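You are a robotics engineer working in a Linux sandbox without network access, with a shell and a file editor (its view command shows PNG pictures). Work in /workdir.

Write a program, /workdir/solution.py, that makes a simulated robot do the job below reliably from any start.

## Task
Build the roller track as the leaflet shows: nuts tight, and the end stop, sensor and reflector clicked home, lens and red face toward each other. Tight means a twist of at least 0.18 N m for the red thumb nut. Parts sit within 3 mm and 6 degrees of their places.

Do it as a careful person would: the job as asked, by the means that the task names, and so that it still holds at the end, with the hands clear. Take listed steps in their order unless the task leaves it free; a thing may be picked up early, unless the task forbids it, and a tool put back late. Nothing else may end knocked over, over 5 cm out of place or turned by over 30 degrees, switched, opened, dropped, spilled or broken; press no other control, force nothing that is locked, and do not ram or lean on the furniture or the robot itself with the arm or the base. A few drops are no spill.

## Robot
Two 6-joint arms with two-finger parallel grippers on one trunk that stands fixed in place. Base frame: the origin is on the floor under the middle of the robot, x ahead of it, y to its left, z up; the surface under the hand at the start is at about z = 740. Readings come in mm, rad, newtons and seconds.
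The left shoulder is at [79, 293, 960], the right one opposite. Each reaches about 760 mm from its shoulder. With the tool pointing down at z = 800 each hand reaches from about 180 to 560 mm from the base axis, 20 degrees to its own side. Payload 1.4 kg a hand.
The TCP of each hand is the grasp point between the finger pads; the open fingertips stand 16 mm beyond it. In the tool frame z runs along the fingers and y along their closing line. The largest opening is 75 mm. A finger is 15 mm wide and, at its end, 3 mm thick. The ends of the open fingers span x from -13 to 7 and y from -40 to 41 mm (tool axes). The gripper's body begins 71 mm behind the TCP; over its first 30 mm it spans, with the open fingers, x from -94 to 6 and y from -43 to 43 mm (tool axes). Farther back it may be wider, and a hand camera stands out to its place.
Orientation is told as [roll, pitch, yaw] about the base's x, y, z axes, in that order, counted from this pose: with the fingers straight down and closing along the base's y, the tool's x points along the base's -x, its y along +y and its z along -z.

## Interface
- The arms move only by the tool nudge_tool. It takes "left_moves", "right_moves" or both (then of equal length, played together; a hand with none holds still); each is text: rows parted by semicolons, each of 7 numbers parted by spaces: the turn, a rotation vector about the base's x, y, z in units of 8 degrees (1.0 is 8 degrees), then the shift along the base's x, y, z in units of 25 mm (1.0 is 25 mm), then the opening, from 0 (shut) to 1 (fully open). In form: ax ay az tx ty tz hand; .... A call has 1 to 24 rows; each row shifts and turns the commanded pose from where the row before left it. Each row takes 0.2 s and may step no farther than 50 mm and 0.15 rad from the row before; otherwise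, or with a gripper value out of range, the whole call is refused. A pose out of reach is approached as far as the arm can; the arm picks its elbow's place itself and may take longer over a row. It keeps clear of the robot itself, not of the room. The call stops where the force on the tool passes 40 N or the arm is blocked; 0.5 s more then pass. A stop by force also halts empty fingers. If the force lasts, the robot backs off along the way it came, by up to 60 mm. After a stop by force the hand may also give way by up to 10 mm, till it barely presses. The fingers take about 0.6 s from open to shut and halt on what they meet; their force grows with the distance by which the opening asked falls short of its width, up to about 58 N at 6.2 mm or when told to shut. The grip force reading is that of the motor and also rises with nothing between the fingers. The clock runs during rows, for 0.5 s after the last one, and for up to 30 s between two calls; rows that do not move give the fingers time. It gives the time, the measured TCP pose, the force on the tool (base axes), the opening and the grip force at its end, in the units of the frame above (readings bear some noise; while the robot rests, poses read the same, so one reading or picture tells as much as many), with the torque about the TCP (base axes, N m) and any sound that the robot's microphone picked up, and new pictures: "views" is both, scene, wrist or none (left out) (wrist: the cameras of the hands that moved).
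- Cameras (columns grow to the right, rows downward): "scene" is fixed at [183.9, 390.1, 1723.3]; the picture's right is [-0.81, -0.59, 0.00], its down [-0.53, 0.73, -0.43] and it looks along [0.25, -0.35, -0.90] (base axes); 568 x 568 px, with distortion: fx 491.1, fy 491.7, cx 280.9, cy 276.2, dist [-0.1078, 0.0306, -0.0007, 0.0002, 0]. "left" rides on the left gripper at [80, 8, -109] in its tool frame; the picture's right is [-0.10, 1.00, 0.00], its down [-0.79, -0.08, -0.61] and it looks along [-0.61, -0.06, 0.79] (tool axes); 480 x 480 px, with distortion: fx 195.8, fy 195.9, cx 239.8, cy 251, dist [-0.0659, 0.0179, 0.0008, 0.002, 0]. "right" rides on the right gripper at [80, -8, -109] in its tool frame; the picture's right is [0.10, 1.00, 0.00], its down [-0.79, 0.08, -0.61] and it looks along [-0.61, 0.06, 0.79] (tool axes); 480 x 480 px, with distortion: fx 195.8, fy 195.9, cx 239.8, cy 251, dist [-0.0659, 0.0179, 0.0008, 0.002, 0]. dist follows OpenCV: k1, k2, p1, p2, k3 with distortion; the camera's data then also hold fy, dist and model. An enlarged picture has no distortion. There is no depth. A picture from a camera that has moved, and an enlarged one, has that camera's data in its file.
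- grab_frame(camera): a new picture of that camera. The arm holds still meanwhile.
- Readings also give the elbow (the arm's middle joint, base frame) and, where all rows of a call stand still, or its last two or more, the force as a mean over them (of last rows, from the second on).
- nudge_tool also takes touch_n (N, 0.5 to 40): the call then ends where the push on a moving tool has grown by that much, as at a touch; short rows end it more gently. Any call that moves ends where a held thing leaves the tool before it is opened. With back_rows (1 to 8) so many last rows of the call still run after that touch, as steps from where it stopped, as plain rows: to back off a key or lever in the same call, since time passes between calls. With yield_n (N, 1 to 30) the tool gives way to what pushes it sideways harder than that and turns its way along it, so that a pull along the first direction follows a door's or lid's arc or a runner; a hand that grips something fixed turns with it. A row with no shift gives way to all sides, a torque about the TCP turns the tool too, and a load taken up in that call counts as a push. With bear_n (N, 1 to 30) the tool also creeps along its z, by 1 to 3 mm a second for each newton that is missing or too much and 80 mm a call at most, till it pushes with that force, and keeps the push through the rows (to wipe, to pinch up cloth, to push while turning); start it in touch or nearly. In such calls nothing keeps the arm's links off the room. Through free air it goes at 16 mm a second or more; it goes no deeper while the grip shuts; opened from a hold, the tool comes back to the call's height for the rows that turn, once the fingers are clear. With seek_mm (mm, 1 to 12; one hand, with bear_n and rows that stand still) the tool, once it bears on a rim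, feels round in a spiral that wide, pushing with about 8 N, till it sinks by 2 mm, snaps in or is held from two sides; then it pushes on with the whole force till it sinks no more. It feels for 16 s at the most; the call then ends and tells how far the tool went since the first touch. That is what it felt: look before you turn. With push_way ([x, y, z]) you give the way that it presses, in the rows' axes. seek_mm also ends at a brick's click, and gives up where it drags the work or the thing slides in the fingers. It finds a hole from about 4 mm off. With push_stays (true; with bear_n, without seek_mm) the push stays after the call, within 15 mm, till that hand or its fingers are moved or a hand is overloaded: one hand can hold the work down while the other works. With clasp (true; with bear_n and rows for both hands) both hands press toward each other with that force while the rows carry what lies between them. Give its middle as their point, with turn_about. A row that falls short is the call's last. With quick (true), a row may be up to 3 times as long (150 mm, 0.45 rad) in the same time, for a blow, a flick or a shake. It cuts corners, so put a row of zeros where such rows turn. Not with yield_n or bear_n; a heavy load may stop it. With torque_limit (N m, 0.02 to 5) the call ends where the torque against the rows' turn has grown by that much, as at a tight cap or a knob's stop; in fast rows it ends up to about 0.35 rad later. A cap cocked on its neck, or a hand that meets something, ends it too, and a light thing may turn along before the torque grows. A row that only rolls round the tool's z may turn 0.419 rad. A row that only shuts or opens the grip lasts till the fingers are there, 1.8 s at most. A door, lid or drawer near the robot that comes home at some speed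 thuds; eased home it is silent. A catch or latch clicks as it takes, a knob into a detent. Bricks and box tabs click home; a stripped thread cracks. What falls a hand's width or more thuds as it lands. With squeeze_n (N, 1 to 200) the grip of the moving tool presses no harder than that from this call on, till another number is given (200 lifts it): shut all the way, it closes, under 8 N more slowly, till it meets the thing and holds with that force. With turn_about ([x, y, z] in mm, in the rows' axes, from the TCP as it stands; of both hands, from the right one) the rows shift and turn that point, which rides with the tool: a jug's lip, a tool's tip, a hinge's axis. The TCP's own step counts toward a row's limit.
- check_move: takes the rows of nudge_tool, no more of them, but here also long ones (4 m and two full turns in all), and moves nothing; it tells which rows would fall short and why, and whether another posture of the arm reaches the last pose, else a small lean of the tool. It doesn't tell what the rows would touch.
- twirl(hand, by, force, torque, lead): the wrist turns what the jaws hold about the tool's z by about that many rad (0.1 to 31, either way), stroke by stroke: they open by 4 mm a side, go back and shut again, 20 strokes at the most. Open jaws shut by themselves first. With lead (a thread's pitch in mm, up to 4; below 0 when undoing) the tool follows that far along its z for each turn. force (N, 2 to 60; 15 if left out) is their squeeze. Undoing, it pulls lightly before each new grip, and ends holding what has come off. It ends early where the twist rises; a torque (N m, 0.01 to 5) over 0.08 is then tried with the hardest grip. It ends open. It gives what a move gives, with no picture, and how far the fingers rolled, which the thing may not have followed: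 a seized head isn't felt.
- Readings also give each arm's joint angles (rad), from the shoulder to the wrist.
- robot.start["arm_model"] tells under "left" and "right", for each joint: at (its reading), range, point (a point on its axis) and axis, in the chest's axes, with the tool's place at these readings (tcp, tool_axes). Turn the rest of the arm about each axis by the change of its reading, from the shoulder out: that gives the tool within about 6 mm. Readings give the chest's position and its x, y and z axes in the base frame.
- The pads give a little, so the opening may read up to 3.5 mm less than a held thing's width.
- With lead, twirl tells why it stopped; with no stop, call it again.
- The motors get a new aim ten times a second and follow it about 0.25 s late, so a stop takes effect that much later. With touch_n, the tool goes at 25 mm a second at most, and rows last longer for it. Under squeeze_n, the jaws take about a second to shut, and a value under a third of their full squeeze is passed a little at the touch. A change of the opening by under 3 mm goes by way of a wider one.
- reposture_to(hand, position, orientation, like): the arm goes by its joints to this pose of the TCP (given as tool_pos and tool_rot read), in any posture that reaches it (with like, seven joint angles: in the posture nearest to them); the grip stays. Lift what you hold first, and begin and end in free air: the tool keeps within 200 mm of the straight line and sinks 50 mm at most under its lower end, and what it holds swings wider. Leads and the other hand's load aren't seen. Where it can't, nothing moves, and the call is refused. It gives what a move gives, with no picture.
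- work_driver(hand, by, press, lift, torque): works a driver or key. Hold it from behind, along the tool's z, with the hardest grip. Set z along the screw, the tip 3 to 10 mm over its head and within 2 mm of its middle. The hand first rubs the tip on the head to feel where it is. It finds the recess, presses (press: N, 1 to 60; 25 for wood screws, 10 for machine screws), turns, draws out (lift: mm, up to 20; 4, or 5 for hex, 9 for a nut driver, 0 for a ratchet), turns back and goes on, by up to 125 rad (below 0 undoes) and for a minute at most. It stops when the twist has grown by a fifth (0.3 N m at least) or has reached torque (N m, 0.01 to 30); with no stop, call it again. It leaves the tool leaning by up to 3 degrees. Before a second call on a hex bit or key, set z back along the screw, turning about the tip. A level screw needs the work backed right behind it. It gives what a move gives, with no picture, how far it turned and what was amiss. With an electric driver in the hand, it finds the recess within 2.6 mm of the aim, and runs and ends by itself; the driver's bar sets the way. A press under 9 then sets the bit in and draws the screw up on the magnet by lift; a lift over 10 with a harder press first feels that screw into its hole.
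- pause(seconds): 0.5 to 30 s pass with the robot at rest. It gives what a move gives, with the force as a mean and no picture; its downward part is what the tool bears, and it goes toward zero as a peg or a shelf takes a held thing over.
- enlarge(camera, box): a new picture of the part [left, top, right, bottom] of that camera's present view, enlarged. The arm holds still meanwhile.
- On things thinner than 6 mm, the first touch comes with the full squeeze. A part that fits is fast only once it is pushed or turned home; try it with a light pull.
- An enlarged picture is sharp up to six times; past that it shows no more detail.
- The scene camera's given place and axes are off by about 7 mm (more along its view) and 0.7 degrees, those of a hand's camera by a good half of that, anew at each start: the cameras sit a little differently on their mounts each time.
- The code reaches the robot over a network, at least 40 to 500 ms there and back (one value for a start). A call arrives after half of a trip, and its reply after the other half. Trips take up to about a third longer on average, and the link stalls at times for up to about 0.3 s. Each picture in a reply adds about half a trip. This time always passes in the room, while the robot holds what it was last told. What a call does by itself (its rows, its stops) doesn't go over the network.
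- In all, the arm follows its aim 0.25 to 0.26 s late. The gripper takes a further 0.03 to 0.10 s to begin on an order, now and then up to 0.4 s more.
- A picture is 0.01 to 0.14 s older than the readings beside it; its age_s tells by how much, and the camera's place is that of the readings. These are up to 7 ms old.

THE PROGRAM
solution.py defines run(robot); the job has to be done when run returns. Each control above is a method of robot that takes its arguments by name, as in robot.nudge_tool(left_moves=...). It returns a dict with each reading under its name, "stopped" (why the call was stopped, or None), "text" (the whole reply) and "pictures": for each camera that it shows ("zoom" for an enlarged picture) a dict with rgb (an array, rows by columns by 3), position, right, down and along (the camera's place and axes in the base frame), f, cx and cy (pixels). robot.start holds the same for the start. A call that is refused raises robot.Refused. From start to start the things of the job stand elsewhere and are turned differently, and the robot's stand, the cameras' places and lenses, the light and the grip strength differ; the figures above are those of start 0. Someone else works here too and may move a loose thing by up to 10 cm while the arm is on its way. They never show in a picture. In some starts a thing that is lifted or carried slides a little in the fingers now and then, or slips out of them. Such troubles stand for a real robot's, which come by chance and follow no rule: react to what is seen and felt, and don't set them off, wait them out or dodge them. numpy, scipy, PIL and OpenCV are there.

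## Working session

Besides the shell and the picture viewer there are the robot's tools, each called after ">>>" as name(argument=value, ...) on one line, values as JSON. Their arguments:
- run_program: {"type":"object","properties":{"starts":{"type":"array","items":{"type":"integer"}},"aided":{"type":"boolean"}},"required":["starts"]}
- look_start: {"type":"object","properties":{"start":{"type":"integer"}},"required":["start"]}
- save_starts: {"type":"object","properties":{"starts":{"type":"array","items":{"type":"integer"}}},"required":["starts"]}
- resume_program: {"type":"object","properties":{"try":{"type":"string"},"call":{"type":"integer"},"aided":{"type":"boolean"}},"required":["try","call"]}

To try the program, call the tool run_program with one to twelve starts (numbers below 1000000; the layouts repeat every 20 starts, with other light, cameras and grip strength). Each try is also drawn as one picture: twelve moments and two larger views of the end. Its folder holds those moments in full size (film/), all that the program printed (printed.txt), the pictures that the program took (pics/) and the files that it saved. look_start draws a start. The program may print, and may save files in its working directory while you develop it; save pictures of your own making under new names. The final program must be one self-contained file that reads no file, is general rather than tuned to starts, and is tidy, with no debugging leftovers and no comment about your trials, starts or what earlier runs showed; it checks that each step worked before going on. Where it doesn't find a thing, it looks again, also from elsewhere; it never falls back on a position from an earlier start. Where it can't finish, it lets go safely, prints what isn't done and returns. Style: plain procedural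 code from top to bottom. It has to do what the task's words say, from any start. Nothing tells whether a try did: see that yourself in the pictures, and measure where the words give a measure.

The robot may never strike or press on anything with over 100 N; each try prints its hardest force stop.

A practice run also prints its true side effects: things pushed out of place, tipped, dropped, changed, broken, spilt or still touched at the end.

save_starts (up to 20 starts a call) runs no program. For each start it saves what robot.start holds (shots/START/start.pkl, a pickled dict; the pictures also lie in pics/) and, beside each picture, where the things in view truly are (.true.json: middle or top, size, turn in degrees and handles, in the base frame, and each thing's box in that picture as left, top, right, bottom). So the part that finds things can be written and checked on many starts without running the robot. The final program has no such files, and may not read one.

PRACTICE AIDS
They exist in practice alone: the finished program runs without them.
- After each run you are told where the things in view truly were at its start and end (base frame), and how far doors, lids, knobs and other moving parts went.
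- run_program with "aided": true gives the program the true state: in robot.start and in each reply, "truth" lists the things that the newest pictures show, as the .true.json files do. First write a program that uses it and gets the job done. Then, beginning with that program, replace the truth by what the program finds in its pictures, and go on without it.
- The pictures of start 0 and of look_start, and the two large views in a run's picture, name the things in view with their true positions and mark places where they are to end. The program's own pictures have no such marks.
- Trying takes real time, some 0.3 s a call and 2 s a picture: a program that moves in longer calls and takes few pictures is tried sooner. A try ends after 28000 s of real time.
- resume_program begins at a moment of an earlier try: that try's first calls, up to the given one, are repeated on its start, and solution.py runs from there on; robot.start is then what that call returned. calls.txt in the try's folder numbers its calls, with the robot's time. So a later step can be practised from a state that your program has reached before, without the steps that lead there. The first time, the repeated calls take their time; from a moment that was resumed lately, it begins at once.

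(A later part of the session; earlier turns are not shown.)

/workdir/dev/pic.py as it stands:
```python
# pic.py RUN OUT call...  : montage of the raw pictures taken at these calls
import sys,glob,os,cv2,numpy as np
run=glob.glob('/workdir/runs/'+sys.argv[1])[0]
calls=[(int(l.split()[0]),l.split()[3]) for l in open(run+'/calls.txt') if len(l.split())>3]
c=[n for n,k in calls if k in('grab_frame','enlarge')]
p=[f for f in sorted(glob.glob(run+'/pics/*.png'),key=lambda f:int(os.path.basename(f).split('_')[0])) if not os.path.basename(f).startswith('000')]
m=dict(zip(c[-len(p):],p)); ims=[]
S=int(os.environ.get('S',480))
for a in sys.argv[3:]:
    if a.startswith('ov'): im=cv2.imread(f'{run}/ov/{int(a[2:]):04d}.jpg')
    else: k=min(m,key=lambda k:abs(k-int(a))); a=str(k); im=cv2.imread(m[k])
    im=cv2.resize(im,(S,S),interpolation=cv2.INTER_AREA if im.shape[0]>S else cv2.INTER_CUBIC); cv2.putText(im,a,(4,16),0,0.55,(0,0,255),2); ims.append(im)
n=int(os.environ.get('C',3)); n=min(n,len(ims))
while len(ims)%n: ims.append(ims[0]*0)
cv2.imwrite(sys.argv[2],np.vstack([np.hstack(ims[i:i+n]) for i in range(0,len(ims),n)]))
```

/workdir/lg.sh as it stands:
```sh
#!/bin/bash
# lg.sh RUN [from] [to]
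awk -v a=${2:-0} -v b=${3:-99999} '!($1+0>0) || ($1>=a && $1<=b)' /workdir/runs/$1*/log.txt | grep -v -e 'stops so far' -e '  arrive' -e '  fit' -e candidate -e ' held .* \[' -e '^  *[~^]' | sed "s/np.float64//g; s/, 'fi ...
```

View /workdir/tmp/a.png

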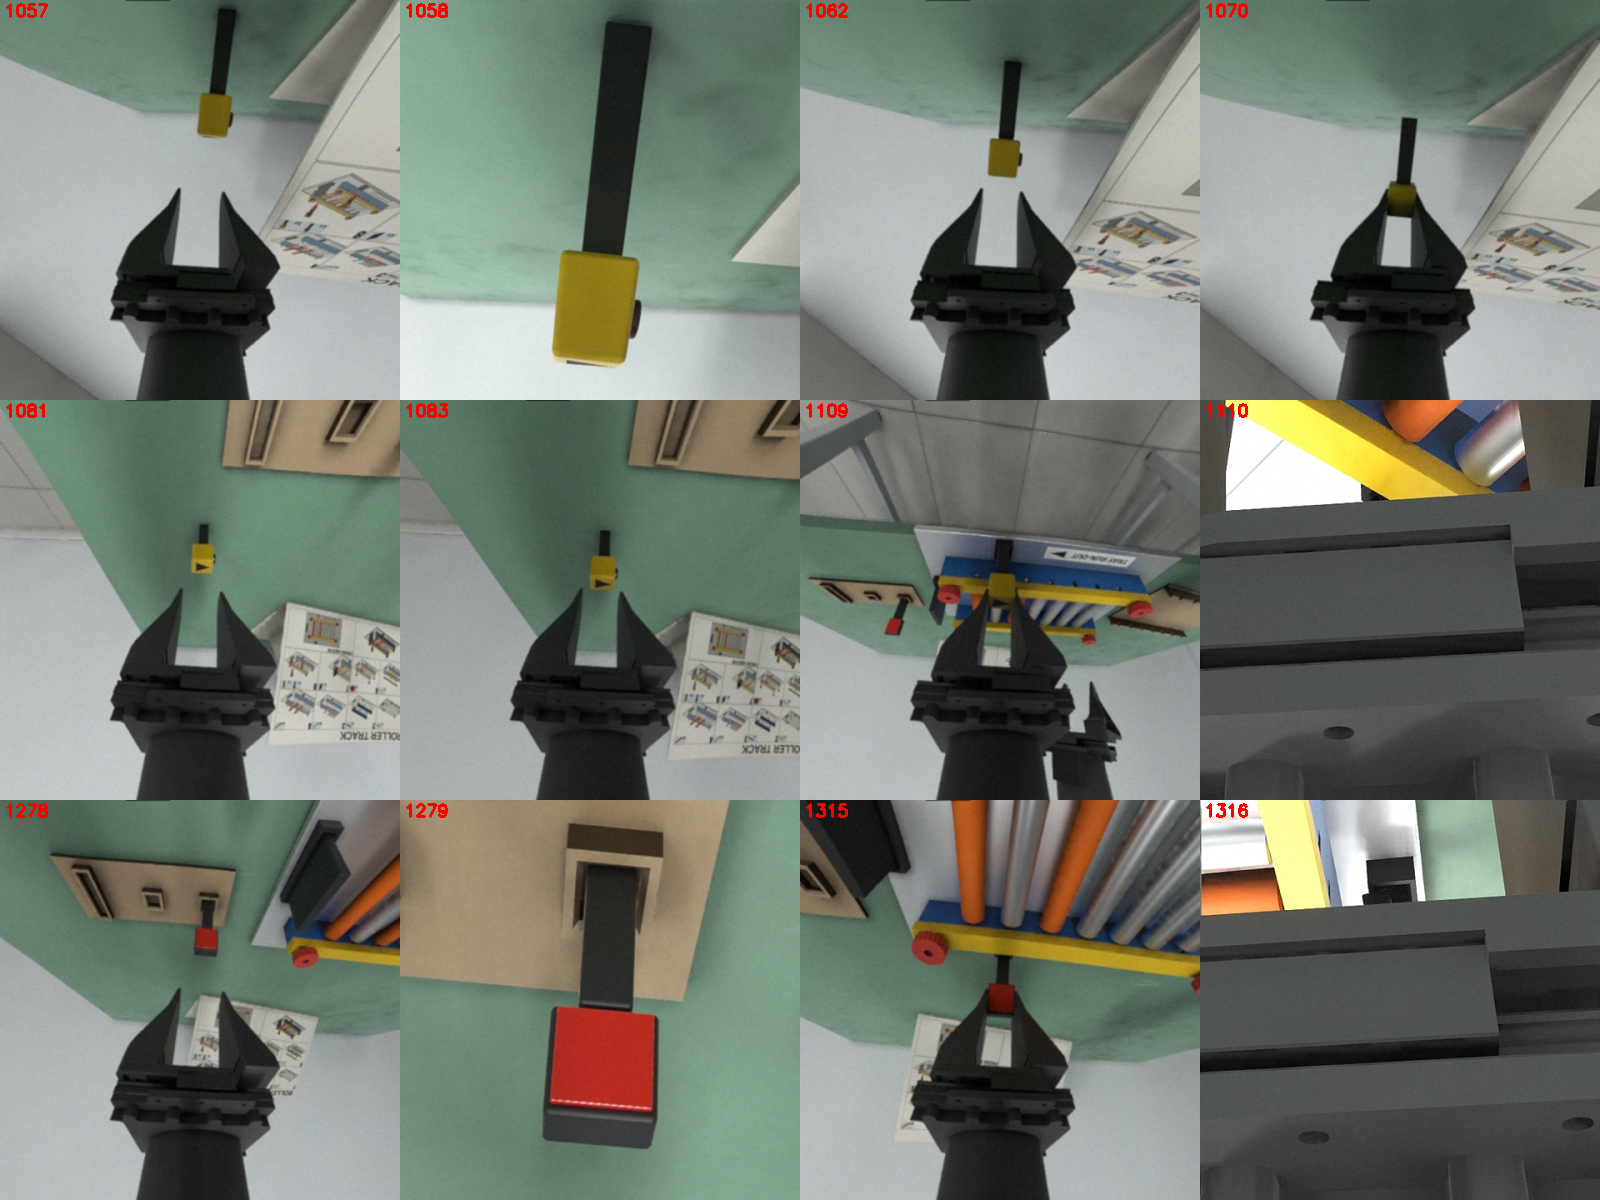

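```bash
cd /workdir && grep -E '^(1314|1315|1316|1517|1518|1519|1532|1533|1534|1111|1112|1113|1124|1125) ' runs/031_start23/log.txt | cut -c1-170; S=500 C=3 python dev/pic.py 031_start23 tmp/a.png 1290 1518 1519 1533 1124 1095
```

```text
1111 1801.0   arrive r push move [ 2.  0. -7.] off [-2.34 -0.61  6.29] dq [  4 -11 -12  31   0  -2] F [ 0.8  1.2 13.7]
1112 1801.0   fit plate ov445 share 0.43 sup 0.14 n 131 surprise 2.4 slack 0
1112 1801.0   fit rail 1 ov445 share 0.00 sup 0.00 n 0 surprise 0.0 slack 0
1112 1801.0   fit rail 2 ov445 share 0.80 sup 0.79 n 15 surprise 1.1 slack 0
1112 1801.0   fit strip 1 ov445 share 0.93 sup 0.85 n 27 surprise 0.7 slack 0
1112 1801.0   fit strip 2 ov445 share 0.98 sup 0.96 n 93 surprise 0.1 slack 0
1112 1801.0   fit sensor ov445 share 0.74 sup 0.43 n 23 surprise 0.4 slack 0
1112 1801.0 held sensor [22.3   1.02 83.74] [ 178.9  -23.3 -179.8]
1113 1801.0   fit plate ov446 share 0.00 sup 0.00 n 0 surprise 0.0 slack 0
1113 1801.0   fit rail 1 ov446 share 0.00 sup 0.00 n 0 surprise 0.0 slack 0
1113 1801.0   fit rail 2 ov446 share 0.00 sup 0.00 n 0 surprise 0.0 slack 0
1113 1801.0   fit strip 1 ov446 share 0.00 sup 0.00 n 0 surprise 0.0 slack 0
1113 1801.0   fit strip 2 ov446 share 0.00 sup 0.00 n 0 surprise 0.0 slack 0
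1113 1801.0   fit sensor ov446 share 0.00 sup 0.00 n 0 surprise 0.0 slack 0
1113 1801.0 home sensor 6 [[0.31, -2.38, 6.79]] [0.8, 1.2, 13.7] False
1124 1811.1   fit plate ov453 share 0.38 sup 0.15 n 157 surprise 11.5 slack 0
1124 1811.1   fit rail 1 ov453 share 0.00 sup 0.00 n 0 surprise 0.0 slack 0
1124 1811.1   fit rail 2 ov453 share 0.65 sup 0.39 n 20 surprise 11.1 slack 0
1124 1811.1   fit strip 1 ov453 share 0.93 sup 0.90 n 28 surprise 1.2 slack 0
1124 1811.1   fit strip 2 ov453 share 0.98 sup 0.97 n 91 surprise 1.4 slack 0
1124 1811.1   fit sensor ov453 share 0.76 sup 0.54 n 21 surprise 0.3 slack 0
1124 1811.1 held sensor [21.95  1.04 83.72] [ 178.8  -23.2 -179.5]
1125 1811.1   fit plate ov454 share 0.00 sup 0.00 n 0 surprise 0.0 slack 0
1125 1811.1   fit rail 1 ov454 share 0.00 sup 0.00 n 0 surprise 0.0 slack 0
1125 1811.1   fit rail 2 ov454 share 0.00 sup 0.11 n 12 surprise 0.0 slack 0
1125 1811.1   fit strip 1 ov454 share 0.00 sup 0.00 n 0 surprise 0.0 slack 0
1125 1811.1   fit strip 2 ov454 share 0.00 sup 0.00 n 0 surprise 0.0 slack 0
1125 1811.1   fit sensor ov454 share 0.00 sup 0.00 n 0 surprise 0.0 slack 0
1125 1811.1 home sensor 26 [[1.08, 2.31, -4.86]] [1.4, 1.0, 23.7] False
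1125 1811.1 TROUBLE the sensor does not click
1314 2057.2   arrive r push move [ -1.  -0. -10.] off [-1.11 -0.83  5.58] dq [ 1 -7 -9 18  2 -2] F [ 2.3 -0.2  3.3]
1315 2057.2   fit plate ov539 share 1.00 sup 1.00 n 49 surprise 0.7 slack 0
1315 2057.2   fit rail 1 ov539 share 0.78 sup 0.50 n 37 surprise 1.6 slack 0
1315 2057.2   fit rail 2 ov539 share 0.00 sup 0.00 n 0 surprise 0.0 slack 0
1315 2057.2   fit strip 1 ov539 share 0.97 sup 0.92 n 86 surprise 1.9 slack 0
1315 2057.2   fit strip 2 ov539 share 0.00 sup 0.00 n 0 surprise 0.0 slack 0
1315 2057.2   fit reflector ov539 share 1.00 sup 1.00 n 24 surprise 1.5 slack 0
1315 2057.2 held reflector [24.75  0.5  66.1 ] [179.9  22.6   0. ]
1316 2057.2   fit plate ov540 share 0.00 sup 0.00 n 0 surprise 0.0 slack 0
1316 2057.2   fit rail 1 ov540 share 0.00 sup 0.00 n 0 surprise 0.0 slack 0
1316 2057.2   fit rail 2 ov540 share 0.00 sup 0.00 n 0 surprise 0.0 slack 0
1316 2057.2   fit strip 1 ov540 share 0.53 sup 0.60 n 15 surprise 0.5 slack 0
1316 2057.2   fit strip 2 ov540 share 0.00 sup 0.00 n 0 surprise 0.0 slack 0
1316 2057.2   fit reflector ov540 share 0.00 sup 0.00 n 0 surprise 0.0 slack 0
1316 2057.2 pressed reflector [[1.19, -0.14, 12.12]] 0
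1517 2346.8 CALL nudge_tool {'right_moves': 4} -> None | stops so far: 2, the hardest at 40 N ['stops so far']
1517 2346.8   arrive r push move [ 2.  0. -0.] off [-4.14 -2.72 -7.38] dq [-1 12  2 11 -6 -4] F [6.3 5.1 1.9]
1518 2346.8   fit plate ov627 share 0.96 sup 0.85 n 51 surprise 0.8 slack 0
1518 2346.8   fit rail 1 ov627 share 0.76 sup 0.59 n 33 surprise 1.0 slack 0
1518 2346.8   fit rail 2 ov627 share 0.00 sup 0.00 n 0 surprise 0.0 slack 0
1518 2346.8   fit strip 1 ov627 share 0.96 sup 0.94 n 145 surprise 2.2 slack 0
1518 2346.8   fit strip 2 ov627 share 0.00 sup 0.00 n 0 surprise 0.0 slack 0
1518 2346.8   fit reflector ov627 share 1.00 sup 1.00 n 24 surprise 0.4 slack 0
1518 2346.8 held reflector [23.31  0.52 69.11] [179.4  24.2  -0.6]
1519 2346.8   fit plate ov628 share 1.00 sup 1.00 n 17 surprise 0.2 slack 0
1519 2346.8   fit rail 1 ov628 share 0.48 sup 0.48 n 21 surprise 1.6 slack 0
1519 2346.8   fit rail 2 ov628 share 0.00 sup 0.00 n 0 surprise 0.0 slack 0
1519 2346.8   fit strip 1 ov628 share 0.76 sup 0.78 n 25 surprise 2.0 slack 0
1519 2346.8   fit strip 2 ov628 share 0.00 sup 0.00 n 0 surprise 0.0 slack 0
1519 2346.8   fit reflector ov628 share 0.00 sup 0.00 n 0 surprise 0.0 slack 0
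1519 2346.8 pressed reflector [[4.59, -7.11, -2.02]] 8
1532 2358.2 CALL nudge_tool {'right_moves': 4} -> None | stops so far: 2, the hardest at 40 N ['stops so far']
1532 2358.2   arrive r push move [6. 3. 2.] off [-9.2  -4.11 -4.73] dq [ 2 -7 26 17 -6 -1] F [-2.7 -1.5 23.7]
1533 2358.2   fit plate ov637 share 0.96 sup 0.88 n 47 surprise 9.7 slack 0
1533 2358.2   fit rail 1 ov637 share 0.73 sup 0.58 n 37 surprise 2.8 slack 0
1533 2358.2   fit rail 2 ov637 share 0.00 sup 0.00 n 0 surprise 0.0 slack 0
1533 2358.2   fit strip 1 ov637 share 0.95 sup 0.91 n 146 surprise 2.4 slack 0
1533 2358.2   fit strip 2 ov637 share 0.00 sup 0.00 n 0 surprise 0.0 slack 0
1533 2358.2   fit reflector ov637 share 0.95 sup 0.88 n 22 surprise 0.2 slack 0
1533 2358.2 held reflector [23.25  0.52 68.25] [179.4  23.5  -0.6]
1534 2358.2   fit plate ov638 share 1.00 sup 1.00 n 18 surprise 0.1 slack 0
1534 2358.2   fit rail 1 ov638 share 0.75 sup 0.78 n 20 surprise 1.4 slack 0
1534 2358.2   fit rail 2 ov638 share 0.00 sup 0.00 n 0 surprise 0.0 slack 0
1534 2358.2   fit strip 1 ov638 share 0.49 sup 0.47 n 41 surprise 1.1 slack 0
1534 2358.2   fit strip 2 ov638 share 0.00 sup 0.00 n 0 surprise 0.0 slack 0
1534 2358.2   fit reflector ov638 share 0.00 sup 0.00 n 0 surprise 0.0 slack 0
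1534 2358.2 home reflector 26 [[3.47, -7.87, -1.5]] [-2.7, -1.5, 23.7] False
1534 2358.2 TROUBLE the reflector does not click
```

View /workdir/tmp/a.png

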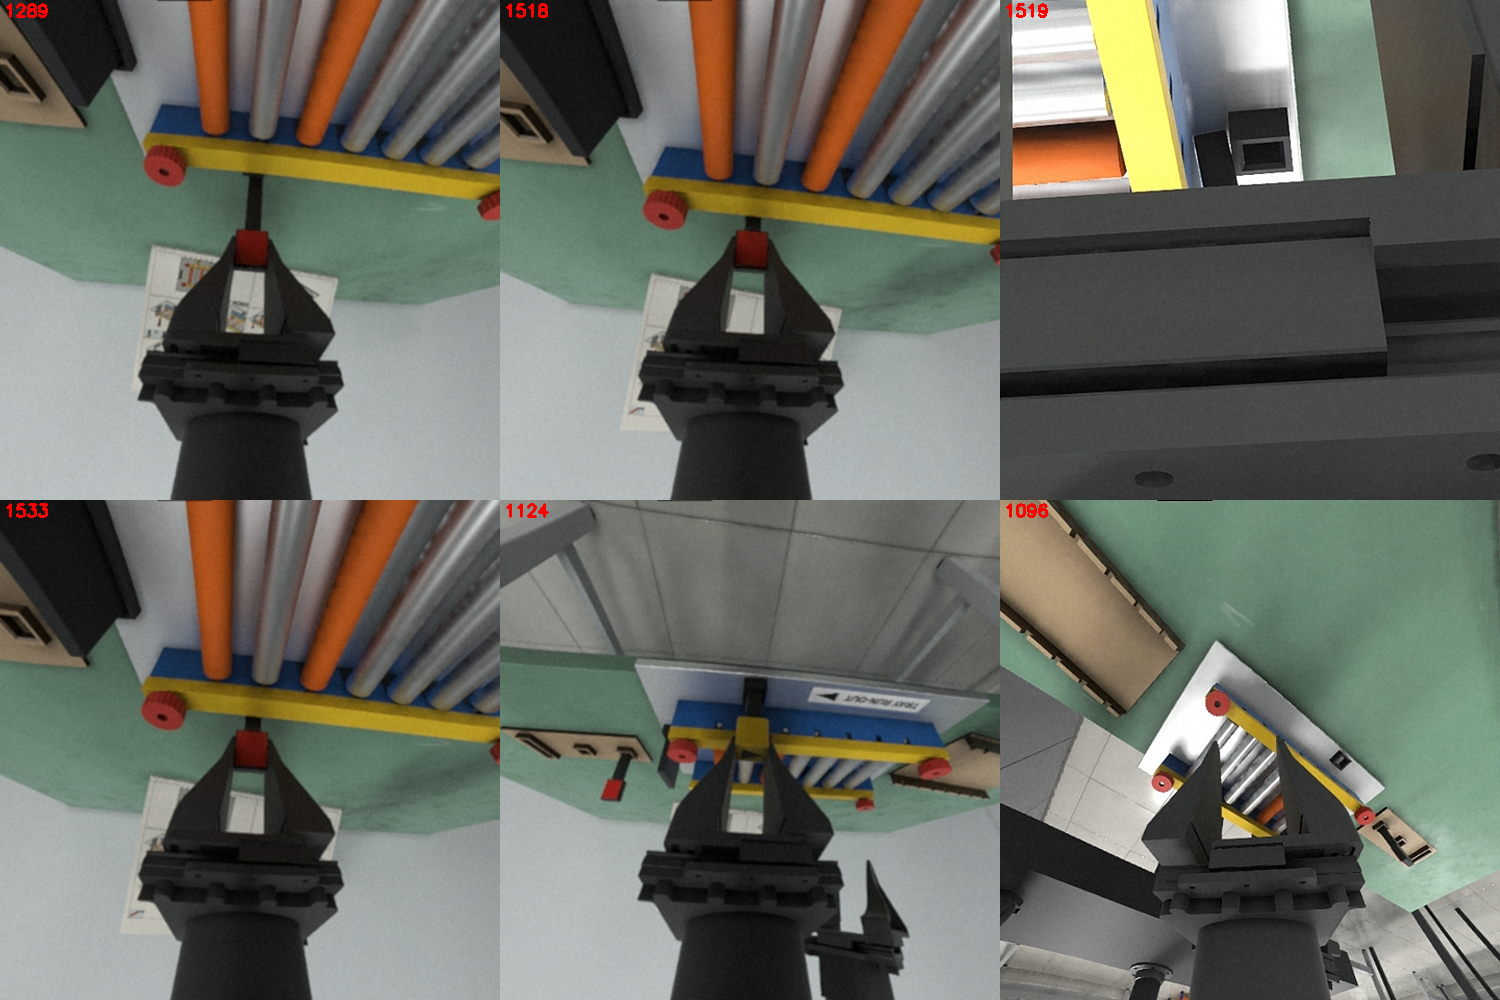

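```bash
cd /workdir && for s in 20 36; do W=190 ./lg.sh 031_start$s | grep -E 'sensor|reflector' | head -40; echo; done; W=190 ./lg.sh 031_start21 | grep -E 'facing'; W=190 ./lg.sh 031_start31 | grep -E 'facing';  W=190 ./lg.sh 031_start30 | grep -E 'facing';  W=190 ./lg.sh 031_start22 | grep -E 'facing'
```

```text
1011 1664.1 take right sensor {pitch: 0, width: 19.2, opening: 33.2, loose: 33.2} [491.86, -363.79, 738.5] 0.0
1015 1673.0 facing sensor {0: 0.81, 30: 0.75, 60: 1.0, 90: 0.97, 120: 0.82, 150: 0.73, 180: 0.9, 210: 0.85, 240: 0.87, 270: 1.07, 300: 1.07, 330: 0.72}
1015 1673.0 TROUBLE the sensor faces another way
1015 1673.0 take right sensor {pitch: 0, width: 19.2, opening: 33.2, loose: 33.2} [492.51, -362.85, 738.79] 0.0
1020 1683.9 miss sensor [0.44, 0.8, -0.34, -0.0, 0.01, 0.01]
1021 1685.2 width sensor 19.1
1028 1699.8 CHECKPOINT sensor held resume at 1027
1033 1703.9 line sensor 16.5 [[0.35, -0.47, -1.1]]
1036 1706.5 pressed sensor [[0.23, -0.21, 3.38]] 0
1039 1708.8 home sensor 6 [[-0.44, 0.42, -1.13]] [2.9, 1.4, 7.8] True
1044 1714.5 FITTED sensor True [[0.32, 0.66, -0.01]]
1044 1714.5 CHECKPOINT sensor fitted resume at 1042
1044 1714.5 STEP sensor took 50
1044 1714.5 take right reflector {pitch: 0, width: 10.7, opening: 24.7, loose: 24.7} [408.54, -326.74, 746.58] 0.0
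1049 1726.6 facing reflector {0: 0.87, 30: 0.88, 60: 0.46, 90: 0.4, 120: 0.51, 150: 0.66, 180: 0.73, 210: 0.71, 240: 0.35, 270: 0.35, 300: 0.36, 330: 0.87}
1052 1732.6 miss reflector [-0.82, 0.93, -0.67, -0.01, -0.0, -0.01]
1053 1733.9 width reflector 10.4
1060 1747.8 CHECKPOINT reflector held resume at 1059
1065 1752.0 line reflector 16.5 [[-0.4, -0.5, 0.2]]
1068 1755.1 pressed reflector [[-0.49, -0.36, 2.69]] 0
1071 1757.3 home reflector 6 [[-1.01, 0.09, -0.82]] [0.8, 0.4, 7.1] True
1076 1763.0 FITTED reflector None [[0.0, -0.0, 0.0]]
1079 1765.6 FITTED reflector None [[-0.0, -0.0, 0.0]]
1079 1765.6 CHECKPOINT reflector fitted resume at 1077
1079 1765.6 STEP reflector took 51

 491  707.0 take right sensor {pitch: 45, width: 19.2, opening: 33.2, loose: 33.2} [653.07, -315.57, 740.07] 0.16
 495  718.6 facing sensor {0: 1.13, 30: 1.13, 60: 0.99, 90: 1.05, 120: 1.04, 150: 1.11, 180: 1.11, 210: 1.11, 240: 0.99, 270: 1.02, 300: 0.98, 330: 1.12}
 501  726.8 miss sensor [-0.38, -0.84, 0.16, 0.0, 0.0, -0.0]
 502  728.0 width sensor 18.9
 504  730.1 park sensor [490.0, -480.0, 739.75] -30.00000000000003
 508  739.0 landed sensor [-1.5, 1.63, -0.29, 0.01, 0.01, 0.0]
1070 1687.5 take right sensor {pitch: 10, width: 19.2, opening: 33.2, loose: 33.2} [494.46, -479.83, 738.54] 0.01
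1077 1704.0 miss sensor [0.38, 0.82, 0.12, 0.0, 0.0, -0.0]
1078 1705.3 width sensor 18.9
1085 1720.5 CHECKPOINT sensor held resume at 1084
1091 1725.3 line sensor 16.5 [[-0.28, -0.07, -2.19]]
1094 1727.6 pressed sensor [[-0.1, 0.31, 2.89]] 0
1097 1729.6 home sensor 6 [[-0.47, 0.71, -0.28]] [-2.4, -3.1, 7.1] True
1102 1734.8 FITTED sensor True [[0.09, 0.85, 0.13]]
1102 1734.8 CHECKPOINT sensor fitted resume at 1100
1102 1734.8 STEP sensor took 47
1102 1734.8 take right reflector {pitch: 30, width: 22.8, opening: 36.8, loose: 36.8} [439.56, -154.16, 745.24] 0.06
1106 1743.6 facing reflector {0: 1.07, 30: 1.06, 60: 0.73, 90: 0.59, 120: 0.59, 150: 0.62, 180: 0.62, 210: 0.62, 240: 0.62, 270: 0.59, 300: 0.6, 330: 1.06}
1111 1751.5 miss reflector [1.1, -0.04, 0.41, 0.0, -0.01, 0.02]
1112 1752.8 width reflector 23.0
1120 1768.3 CHECKPOINT reflector held resume at 1119
1126 1773.2 line reflector 16.5 [[4.18, -0.99, -2.26]]
1129 1774.9 line reflector 16.5 [[-0.27, -0.13, -1.46]]
1132 1777.2 pressed reflector [[0.54, 3.23, 6.39]] 0
1135 1781.2 home reflector 6 [[-1.0, 0.43, 5.76]] [-2.6, -0.2, 12.3] True
1140 1787.1 FITTED reflector False [[-0.0, -0.0, 0.0]]
1144 1794.4 take left reflector {pitch: 30, width: 22.8, opening: 36.8, loose: 36.8} [526.67, 31.3, 750.34] 0.09
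1150 1807.8 miss reflector [0.99, -0.09, -0.95, 0.0, -0.01, -0.0]
1151 1809.0 width reflector 23.0
1158 1819.4 CHECKPOINT reflector held resume at 1157
1164 1824.1 line reflector 16.5 [[0.56, -0.21, 0.89]]
1167 1826.8 pressed reflector [[-0.43, -2.18, 3.41]] 0
1170 1828.8 home reflector 6 [[-0.39, -2.32, 3.05]] [2.7, -3.5, 8.7] False
1173 1830.7 home reflector 10 [[-0.22, -2.11, 3.04]] [-3.8, 1.3, 13.6] True
1178 1836.0 FITTED reflector True [[-0.35, 0.54, -0.07]]
1178 1836.0 CHECKPOINT reflector fitted resume at 1176
1178 1836.0 STEP reflector took 101

  25   45.6 facing sensor {0: 1.01, 30: 1.0, 60: 0.69, 90: 0.79, 120: 0.73, 150: 0.99, 180: 1.0, 210: 0.79, 240: 0.71, 270: 0.8, 300: 0.82, 330: 1.01}
  28   54.8 facing sensor {0: 0.93, 30: 0.94, 60: 0.75, 90: 0.72, 120: 0.64, 150: 0.86, 180: 0.86, 210: 0.86, 240: 0.73, 270: 0.75, 300: 0.69, 330: 0.95}
1076 1609.1 facing reflector {0: 1.04, 30: 1.04, 60: 0.81, 90: 0.59, 120: 0.59, 150: 0.6, 180: 0.6, 210: 0.61, 240: 0.6, 270: 0.59, 300: 0.6, 330: 1.04}
  25   43.0 facing sensor {0: 0.9, 30: 0.9, 60: 0.66, 90: 0.9, 120: 0.8, 150: 0.98, 180: 0.98, 210: 0.98, 240: 0.68, 270: 0.79, 300: 0.78, 330: 0.92}
 860 1155.5 facing reflector {0: 1.03, 30: 1.03, 60: 0.71, 90: 0.58, 120: 0.5, 150: 0.59, 180: 0.59, 210: 0.59, 240: 0.5, 270: 0.59, 300: 0.68, 330: 1.03}
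  25   44.4 facing sensor {0: 1.03, 30: 1.03, 60: 0.77, 90: 0.94, 120: 0.74, 150: 0.98, 180: 0.98, 210: 0.98, 240: 0.76, 270: 0.8, 300: 0.71, 330: 1.04}
1027 2071.3 facing reflector {0: 1.09, 30: 1.09, 60: 0.7, 90: 0.64, 120: 0.58, 150: 0.61, 180: 0.65, 210: 0.62, 240: 0.62, 270: 0.64, 300: 0.73, 330: 1.09}
```

```bash
cd /workdir && W=190 ./lg.sh 031_start31 | grep -E 'TROUBLE|STEP|GIVEUP|FITTED or'; W=190 ./lg.sh 031_start31 625 720
```

```text
  25   43.0 TROUBLE the sensor faces another way
 125  182.8 STEP rail 1 took 77
 194  276.5 TROUBLE the rail 2 does not go home
 218  307.2 STEP rail 2 took 124
 254  356.4 STEP steel 2 took 49
 292  404.9 STEP steel 1 took 48
 323  449.1 STEP steel 3 took 44
 357  495.9 STEP steel 4 took 47
 385  537.0 STEP steel 5 took 41
 442  612.6 FITTED orange 1 True [[0.12, 1.3, -2.32], [1.6, 1.35, -5.53]]
 445  614.8 FITTED orange 1 True [[0.02, 6.67, -5.92], [1.21, 6.67, -6.61]]
 445  614.8 TROUBLE the orange 1 has not stayed in its place
 484  665.0 FITTED orange 1 True [[0.5, 1.62, -2.93], [-1.29, 1.64, -1.59]]
 484  665.0 STEP orange 1 took 128
 518  713.5 FITTED orange 2 True [[0.43, -0.01, -1.65], [1.25, 0.05, -5.47]]
 521  715.7 FITTED orange 2 True [[0.86, 2.01, -4.6], [1.57, 2.03, -6.51]]
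 521  715.7 TROUBLE the orange 2 has not stayed in its place
 556  764.6 FITTED orange 2 True [[0.21, -0.0, 0.13], [0.22, -0.0, 0.14]]
 556  764.6 STEP orange 2 took 100
 622  864.6 STEP strip 1 took 100
 666  920.6 TROUBLE the strip 2 does not go home
 689  944.5 TROUBLE the strip 2 does not go home
 713  970.8 TROUBLE the strip 2 does not go home
 735  995.4 TROUBLE the strip 2 does not go home
 763 1023.5 TROUBLE the strip 2 does not go home
 787 1049.1 TROUBLE the strip 2 does not go home
 787 1049.1 GIVEUP strip 2 the strip 2 does not go home
 829 1111.4 STEP stop took 33
 856 1147.6 STEP sensor took 36
 895 1193.4 STEP reflector took 46
 628  876.3 touch strip 2 [1.16, -0.25, 2.51, -0.0, -0.01, -0.0] [0.7, 0.1, 2.6]
 632  882.8 dragged strip 2 77.6052605993328 [603.56, -322.89, 737.34] 86.84303817463879
 632  882.8 take right strip 2 {pitch: 0, width: 16, opening: 25, loose: 28} [603.56, -322.89, 737.34] 0.41
 640  894.9 miss strip 2 [0.24, -1.07, -0.2, 0.0, -0.0, 0.0]
 641  896.1 width strip 2 15.2
 645  903.1 lookout left [264.1, 224.98, 907.94] [-157.52, 272.83, 212.49]
 647  907.2 CHECKPOINT strip 2 held resume at 646
 650  908.7 line strip 2 28.0 [[1.4, 0.36, -1.23], [1.4, 0.69, -2.32]]
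 654  911.3 line strip 2 28.0 [[0.52, -0.28, -1.28], [0.53, 0.36, -0.55]]
 657  913.5 pressed strip 2 [[0.35, 0.07, 15.12], [0.35, 0.82, 15.43]] 0
 660  916.1 home strip 2 3 [[0.71, -0.09, 10.72], [0.72, 0.24, 8.01]]
 663  918.4 home strip 2 6 [[-0.5, 1.08, 5.52], [-0.49, 1.61, 5.0]]
 666  920.6 home strip 2 9 [[-0.45, 1.15, 5.88], [-0.45, 1.67, 5.09]]
 666  920.6 TROUBLE the strip 2 does not go home
 671  929.0 lookout left [262.38, 226.31, 908.93] [-157.52, 272.83, 212.49]
 673  933.0 CHECKPOINT strip 2 held resume at 672
 677  935.6 line strip 2 28.0 [[0.82, 0.1, -3.24], [0.83, 0.7, -1.63]]
 680  937.8 pressed strip 2 [[0.91, -0.46, 14.08], [0.91, 0.03, 12.29]] 0
 683  940.4 home strip 2 3 [[0.66, -0.24, 11.85], [0.7, 0.02, 7.52]]
 686  942.7 home strip 2 6 [[-0.41, 0.34, 3.91], [-0.41, 0.65, 3.67]]
 689  944.5 home strip 2 9 [[-2.22, 0.26, 5.71], [-2.21, 0.63, 4.19]]
 689  944.5 TROUBLE the strip 2 does not go home
 694  952.9 lookout left [261.44, 227.12, 909.45] [-157.52, 272.83, 212.49]
 696  957.0 CHECKPOINT strip 2 held resume at 695
 701  960.5 line strip 2 28.0 [[-0.66, -0.31, -1.59], [-0.65, -0.23, -2.88]]
 704  962.6 pressed strip 2 [[-0.93, -0.36, 17.15], [-0.92, -0.32, 18.41]] 0
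 707  965.5 home strip 2 3 [[-1.11, 0.03, 14.34], [-1.1, 0.16, 16.97]]
 710  968.1 home strip 2 6 [[-1.0, 0.18, 13.77], [-0.98, 0.06, 16.51]]
 713  970.8 home strip 2 9 [[-0.9, 0.35, 13.65], [-0.88, 0.24, 16.13]]
 713  970.8 TROUBLE the strip 2 does not go home
 718  979.1 lookout left [260.73, 227.7, 909.82] [-157.52, 272.83, 212.49]
 720  983.1 CHECKPOINT strip 2 held resume at 719
```

```bash
cd /workdir && grep -E '^ *(44[0-5]|66[3-6]|71[0-3]) ' runs/031_start31/log.txt | cut -c1-170; S=500 C=3 python dev/pic.py 031_start31 tmp/a.png 442 445 665 666 712 713
```

```text
 440  612.6   arrive l free move [ 0.  4. 45.] off [-1.61  1.81 -0.48] dq [-1 -7 13 -4 -3 -5] F [ 0.1 -0.9 -1.7]
 441  612.6   fit plate ov267 share 0.67 sup 0.68 n 82 surprise 3.0 slack 0
 441  612.6   fit rail 1 ov267 share 0.00 sup 0.00 n 0 surprise 0.0 slack 0
 441  612.6   fit rail 2 ov267 share 0.00 sup 0.00 n 0 surprise 0.0 slack 0
 441  612.6   fit orange 1 ov267 share 0.00 sup 0.00 n 0 surprise 0.0 slack 0
 442  612.6   fit plate ov268 share 0.74 sup 0.24 n 207 surprise 3.7 slack 0
 442  612.6   fit rail 1 ov268 share 0.95 sup 0.92 n 88 surprise 3.9 slack 0
 442  612.6   fit rail 2 ov268 share 0.92 sup 0.85 n 106 surprise 1.9 slack 0
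 442  612.6   fit orange 1 ov268 share 0.99 sup 0.80 n 69 surprise 3.3 slack 4
 442  612.6 FITTED orange 1 True [[0.12, 1.3, -2.32], [1.6, 1.35, -5.53]]
 443  614.8   arrive l free move [-0. -0. 30.] off [-0.56  1.36 -1.28] dq [-1 -4 12 -7  0  0] F [-5.   3.5 -1.7]
 444  614.8   fit plate ov269 share 0.67 sup 0.68 n 84 surprise 3.7 slack 0
 444  614.8   fit rail 1 ov269 share 0.00 sup 0.00 n 0 surprise 0.0 slack 0
 444  614.8   fit rail 2 ov269 share 0.00 sup 0.00 n 0 surprise 0.0 slack 0
 444  614.8   fit orange 1 ov269 share 0.00 sup 0.00 n 0 surprise 0.0 slack 0
 445  614.8   fit plate ov270 share 0.79 sup 0.66 n 172 surprise 2.3 slack 4
 445  614.8   fit rail 1 ov270 share 0.91 sup 0.86 n 106 surprise 2.6 slack 0
 445  614.8   fit rail 2 ov270 share 0.95 sup 0.84 n 130 surprise 3.8 slack 0
 445  614.8   fit orange 1 ov270 share 0.96 sup 0.85 n 73 surprise 6.0 slack 4
 445  614.8 FITTED orange 1 True [[0.02, 6.67, -5.92], [1.21, 6.67, -6.61]]
 445  614.8 TROUBLE the orange 1 has not stayed in its place
 663  918.4   fit plate ov350 share 1.00 sup 0.37 n 39 surprise 0.5 slack 0
 663  918.4   fit rail 1 ov350 share 0.00 sup 0.00 n 0 surprise 0.0 slack 0
 663  918.4   fit rail 2 ov350 share 0.95 sup 0.72 n 60 surprise 12.6 slack 0
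 663  918.4   fit strip 1 ov350 share 0.00 sup 0.00 n 0 surprise 0.0 slack 0
 663  918.4   fit strip 2 ov350 share 1.00 sup 1.00 n 28 surprise 14.5 slack 0
 663  918.4 home strip 2 6 [[-0.5, 1.08, 5.52], [-0.49, 1.61, 5.0]]
 664  920.6   arrive r push move [-1. -1. -5.] off [0.8  0.49 4.56] dq [  0  -2 -15  18   3   3] F [ 1.9  2.5 13. ]
 665  920.6   fit plate ov351 share 0.94 sup 0.56 n 172 surprise 1.1 slack 0
 665  920.6   fit rail 1 ov351 share 0.92 sup 0.90 n 50 surprise 0.2 slack 0
 665  920.6   fit rail 2 ov351 share 0.00 sup 0.00 n 0 surprise 0.0 slack 0
 665  920.6   fit strip 1 ov351 share 0.96 sup 0.95 n 98 surprise 1.3 slack 0
 665  920.6   fit strip 2 ov351 share 1.00 sup 0.95 n 68 surprise 0.7 slack 0
 665  920.6 held strip 2 [-47.56   0.01  18.79] [179.3   0.2 179.8]
 666  920.6   fit plate ov352 share 1.00 sup 0.35 n 40 surprise 1.6 slack 0
 666  920.6   fit rail 1 ov352 share 0.00 sup 0.00 n 0 surprise 0.0 slack 0
 666  920.6   fit rail 2 ov352 share 0.88 sup 0.74 n 24 surprise 12.9 slack 0
 666  920.6   fit strip 1 ov352 share 0.00 sup 0.00 n 0 surprise 0.0 slack 0
 666  920.6   fit strip 2 ov352 share 0.96 sup 0.84 n 28 surprise 6.6 slack 0
 666  920.6 home strip 2 9 [[-0.45, 1.15, 5.88], [-0.45, 1.67, 5.09]]
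 666  920.6 TROUBLE the strip 2 does not go home
 710  968.1   fit plate ov374 share 1.00 sup 0.37 n 37 surprise 0.2 slack 0
 710  968.1   fit rail 1 ov374 share 0.00 sup 0.00 n 0 surprise 0.0 slack 0
 710  968.1   fit rail 2 ov374 share 0.85 sup 0.79 n 13 surprise 10.7 slack 0
 710  968.1   fit strip 1 ov374 share 0.00 sup 0.00 n 0 surprise 0.0 slack 0
 710  968.1   fit strip 2 ov374 share 1.00 sup 1.00 n 9 surprise 0.5 slack 0
 710  968.1 home strip 2 6 [[-1.0, 0.18, 13.77], [-0.98, 0.06, 16.51]]
 711  970.8   arrive r push move [ -0.  -1. -15.] off [-0.18  0.79 13.74] dq [ -1 -24 -14  33  -6  -2] F [-1.9 -2.4 15.2]
 712  970.8   fit plate ov375 share 0.97 sup 0.87 n 175 surprise 3.7 slack 0
 712  970.8   fit rail 1 ov375 share 0.85 sup 0.79 n 47 surprise 0.7 slack 0
 712  970.8   fit rail 2 ov375 share 0.00 sup 0.00 n 0 surprise 0.0 slack 0
 712  970.8   fit strip 1 ov375 share 0.95 sup 0.92 n 120 surprise 1.5 slack 0
 712  970.8   fit strip 2 ov375 share 1.00 sup 0.85 n 74 surprise 0.2 slack 0
 712  970.8 held strip 2 [-48.23   0.    15.51] [178.8   3.1 179.9]
 713  970.8   fit plate ov376 share 1.00 sup 0.38 n 39 surprise 0.2 slack 0
 713  970.8   fit rail 1 ov376 share 0.00 sup 0.00 n 0 surprise 0.0 slack 0
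 713  970.8   fit rail 2 ov376 share 0.98 sup 0.91 n 48 surprise 11.7 slack 0
 713  970.8   fit strip 1 ov376 share 0.00 sup 0.00 n 0 surprise 0.0 slack 0
 713  970.8   fit strip 2 ov376 share 1.00 sup 1.00 n 9 surprise 0.4 slack 0
 713  970.8 home strip 2 9 [[-0.9, 0.35, 13.65], [-0.88, 0.24, 16.13]]
 713  970.8 TROUBLE the strip 2 does not go home
```

View /workdir/tmp/a.png

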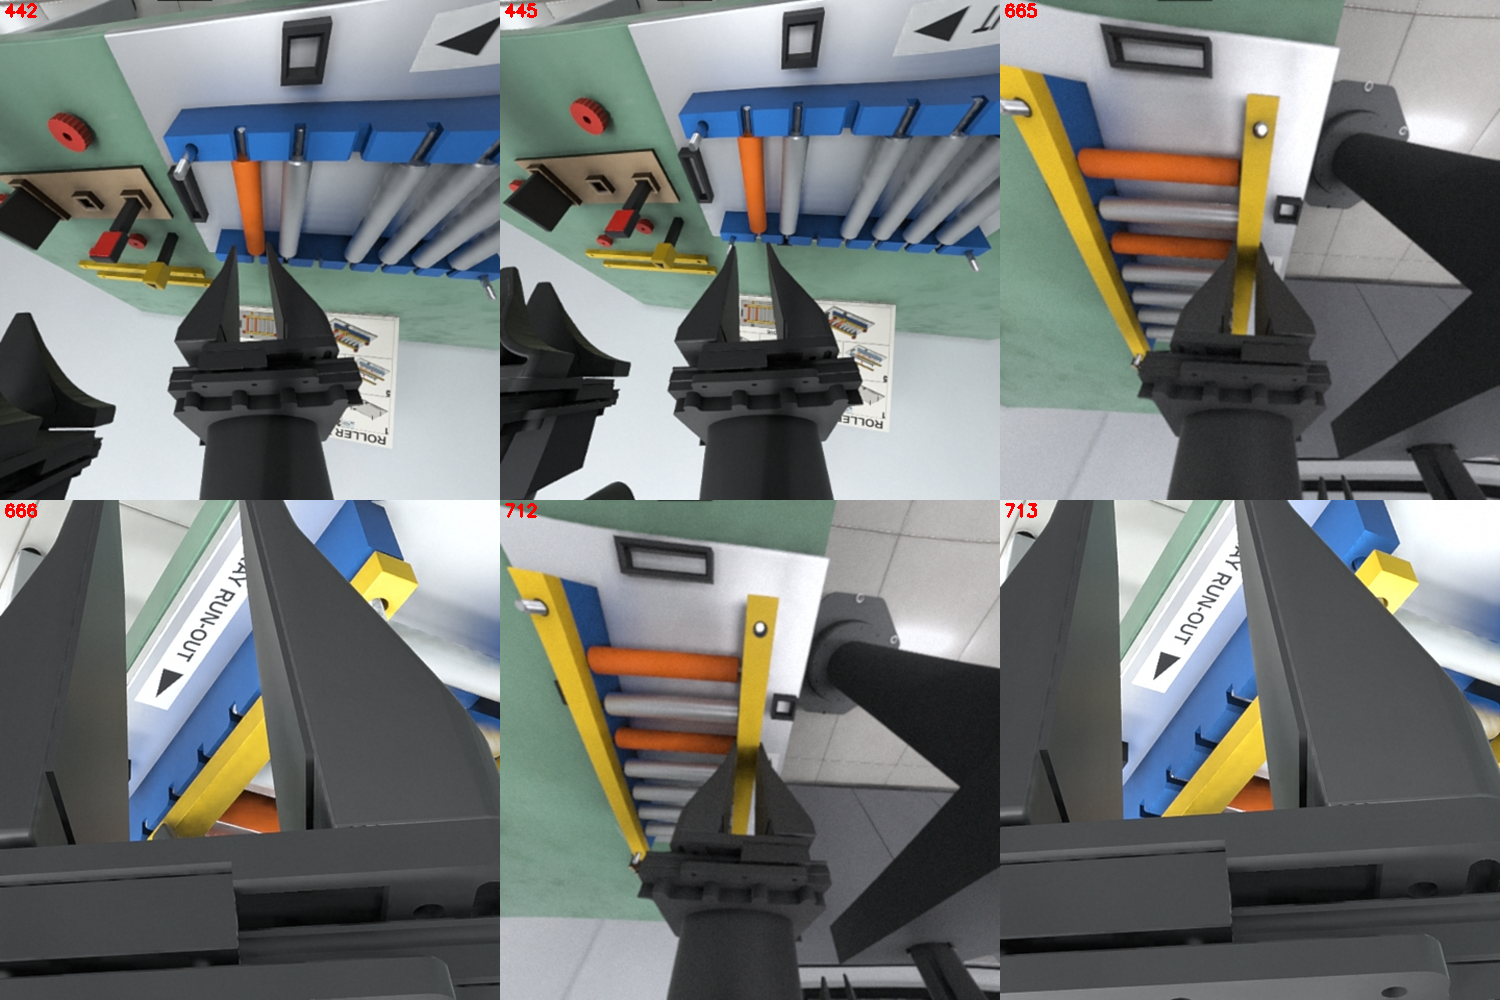

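```bash
cd /workdir && S=720 C=2 python dev/pic.py 031_start31 tmp/a.png ov351 ov352 ov375 ov376; grep -E '^ *(65[0-9]|66[0-6]|70[0-9]|71[0-3]) ' runs/031_start31/log.txt | grep -e arrive -e held | cut -c1-170
```

```text
 651  910.3   arrive r free move [-1.  1. -0.] off [ 0.4  -0.85 -0.3 ] dq [0 1 0 0 4 1] F [-2.  -1.6 -0.5]
 652  911.3   arrive r free move [-0.  1.  2.] off [ 0.16 -0.48 -0.94] dq [-1  2  1 -2  1  1] F [ 2.4  4.  -1.6]
 653  911.3 held strip 2 [-47.8    0.14  21.56] [179.9   0.3 179.8]
 655  913.5   arrive r push move [-0.  1. -9.] off [ 0.31 -0.14 -4.9 ] dq [-2 13 -3 -5 -2  2] F [ 0.7 -0.9  1.5]
 656  913.5 held strip 2 [-47.84   0.15  21.42] [179.9   0.4 179.8]
 658  916.1   arrive r push move [ -0.   0. -15.] off [ 0.28 -0.47  9.91] dq [  0 -14 -15  30   4   2] F [-0.4  0.5  9.3]
 659  916.1 held strip 2 [-47.79   0.05  19.08] [179.6   0.4 179.9]
 661  918.4   arrive r push move [ -0.   0. -10.] off [0.31 1.27 3.7 ] dq [  1   2 -18  20  -2   1] F [0.2 0.6 9.5]
 662  918.4 held strip 2 [-47.66   0.1   19.57] [179.7   0.3 179.8]
 664  920.6   arrive r push move [-1. -1. -5.] off [0.8  0.49 4.56] dq [  0  -2 -15  18   3   3] F [ 1.9  2.5 13. ]
 665  920.6 held strip 2 [-47.56   0.01  18.79] [179.3   0.2 179.8]
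 700  960.5 held strip 2 [-48.19  -0.    15.99] [178.8   2.8 179.9]
 702  962.6   arrive r push move [ 0. -1. -8.] off [ 0.08  1.18 -0.17] dq [-1  3 -6  3 -8 -3] F [-2.2 -1.3  1.9]
 703  962.6 held strip 2 [-48.21   0.01  16.06] [178.8   2.7 179.9]
 705  965.5   arrive r push move [  0.  -1. -18.] off [ 0.47  1.4  14.34] dq [ -1 -17 -29  44  -8   0] F [ 2.3  0.7 11.4]
 706  965.5 held strip 2 [-48.22   0.01  16.06] [178.8   2.8 179.9]
 708  968.1   arrive r push move [ -0.  -1. -15.] off [-0.02  0.95 14.39] dq [ -2 -23 -20  38 -10  -3] F [ 0.1 -0.2 12.6]
 709  968.1 held strip 2 [-48.21  -0.01  15.38] [178.8   3.  179.9]
 711  970.8   arrive r push move [ -0.  -1. -15.] off [-0.18  0.79 13.74] dq [ -1 -24 -14  33  -6  -2] F [-1.9 -2.4 15.2]
 712  970.8 held strip 2 [-48.23   0.    15.51] [178.8   3.1 179.9]
```

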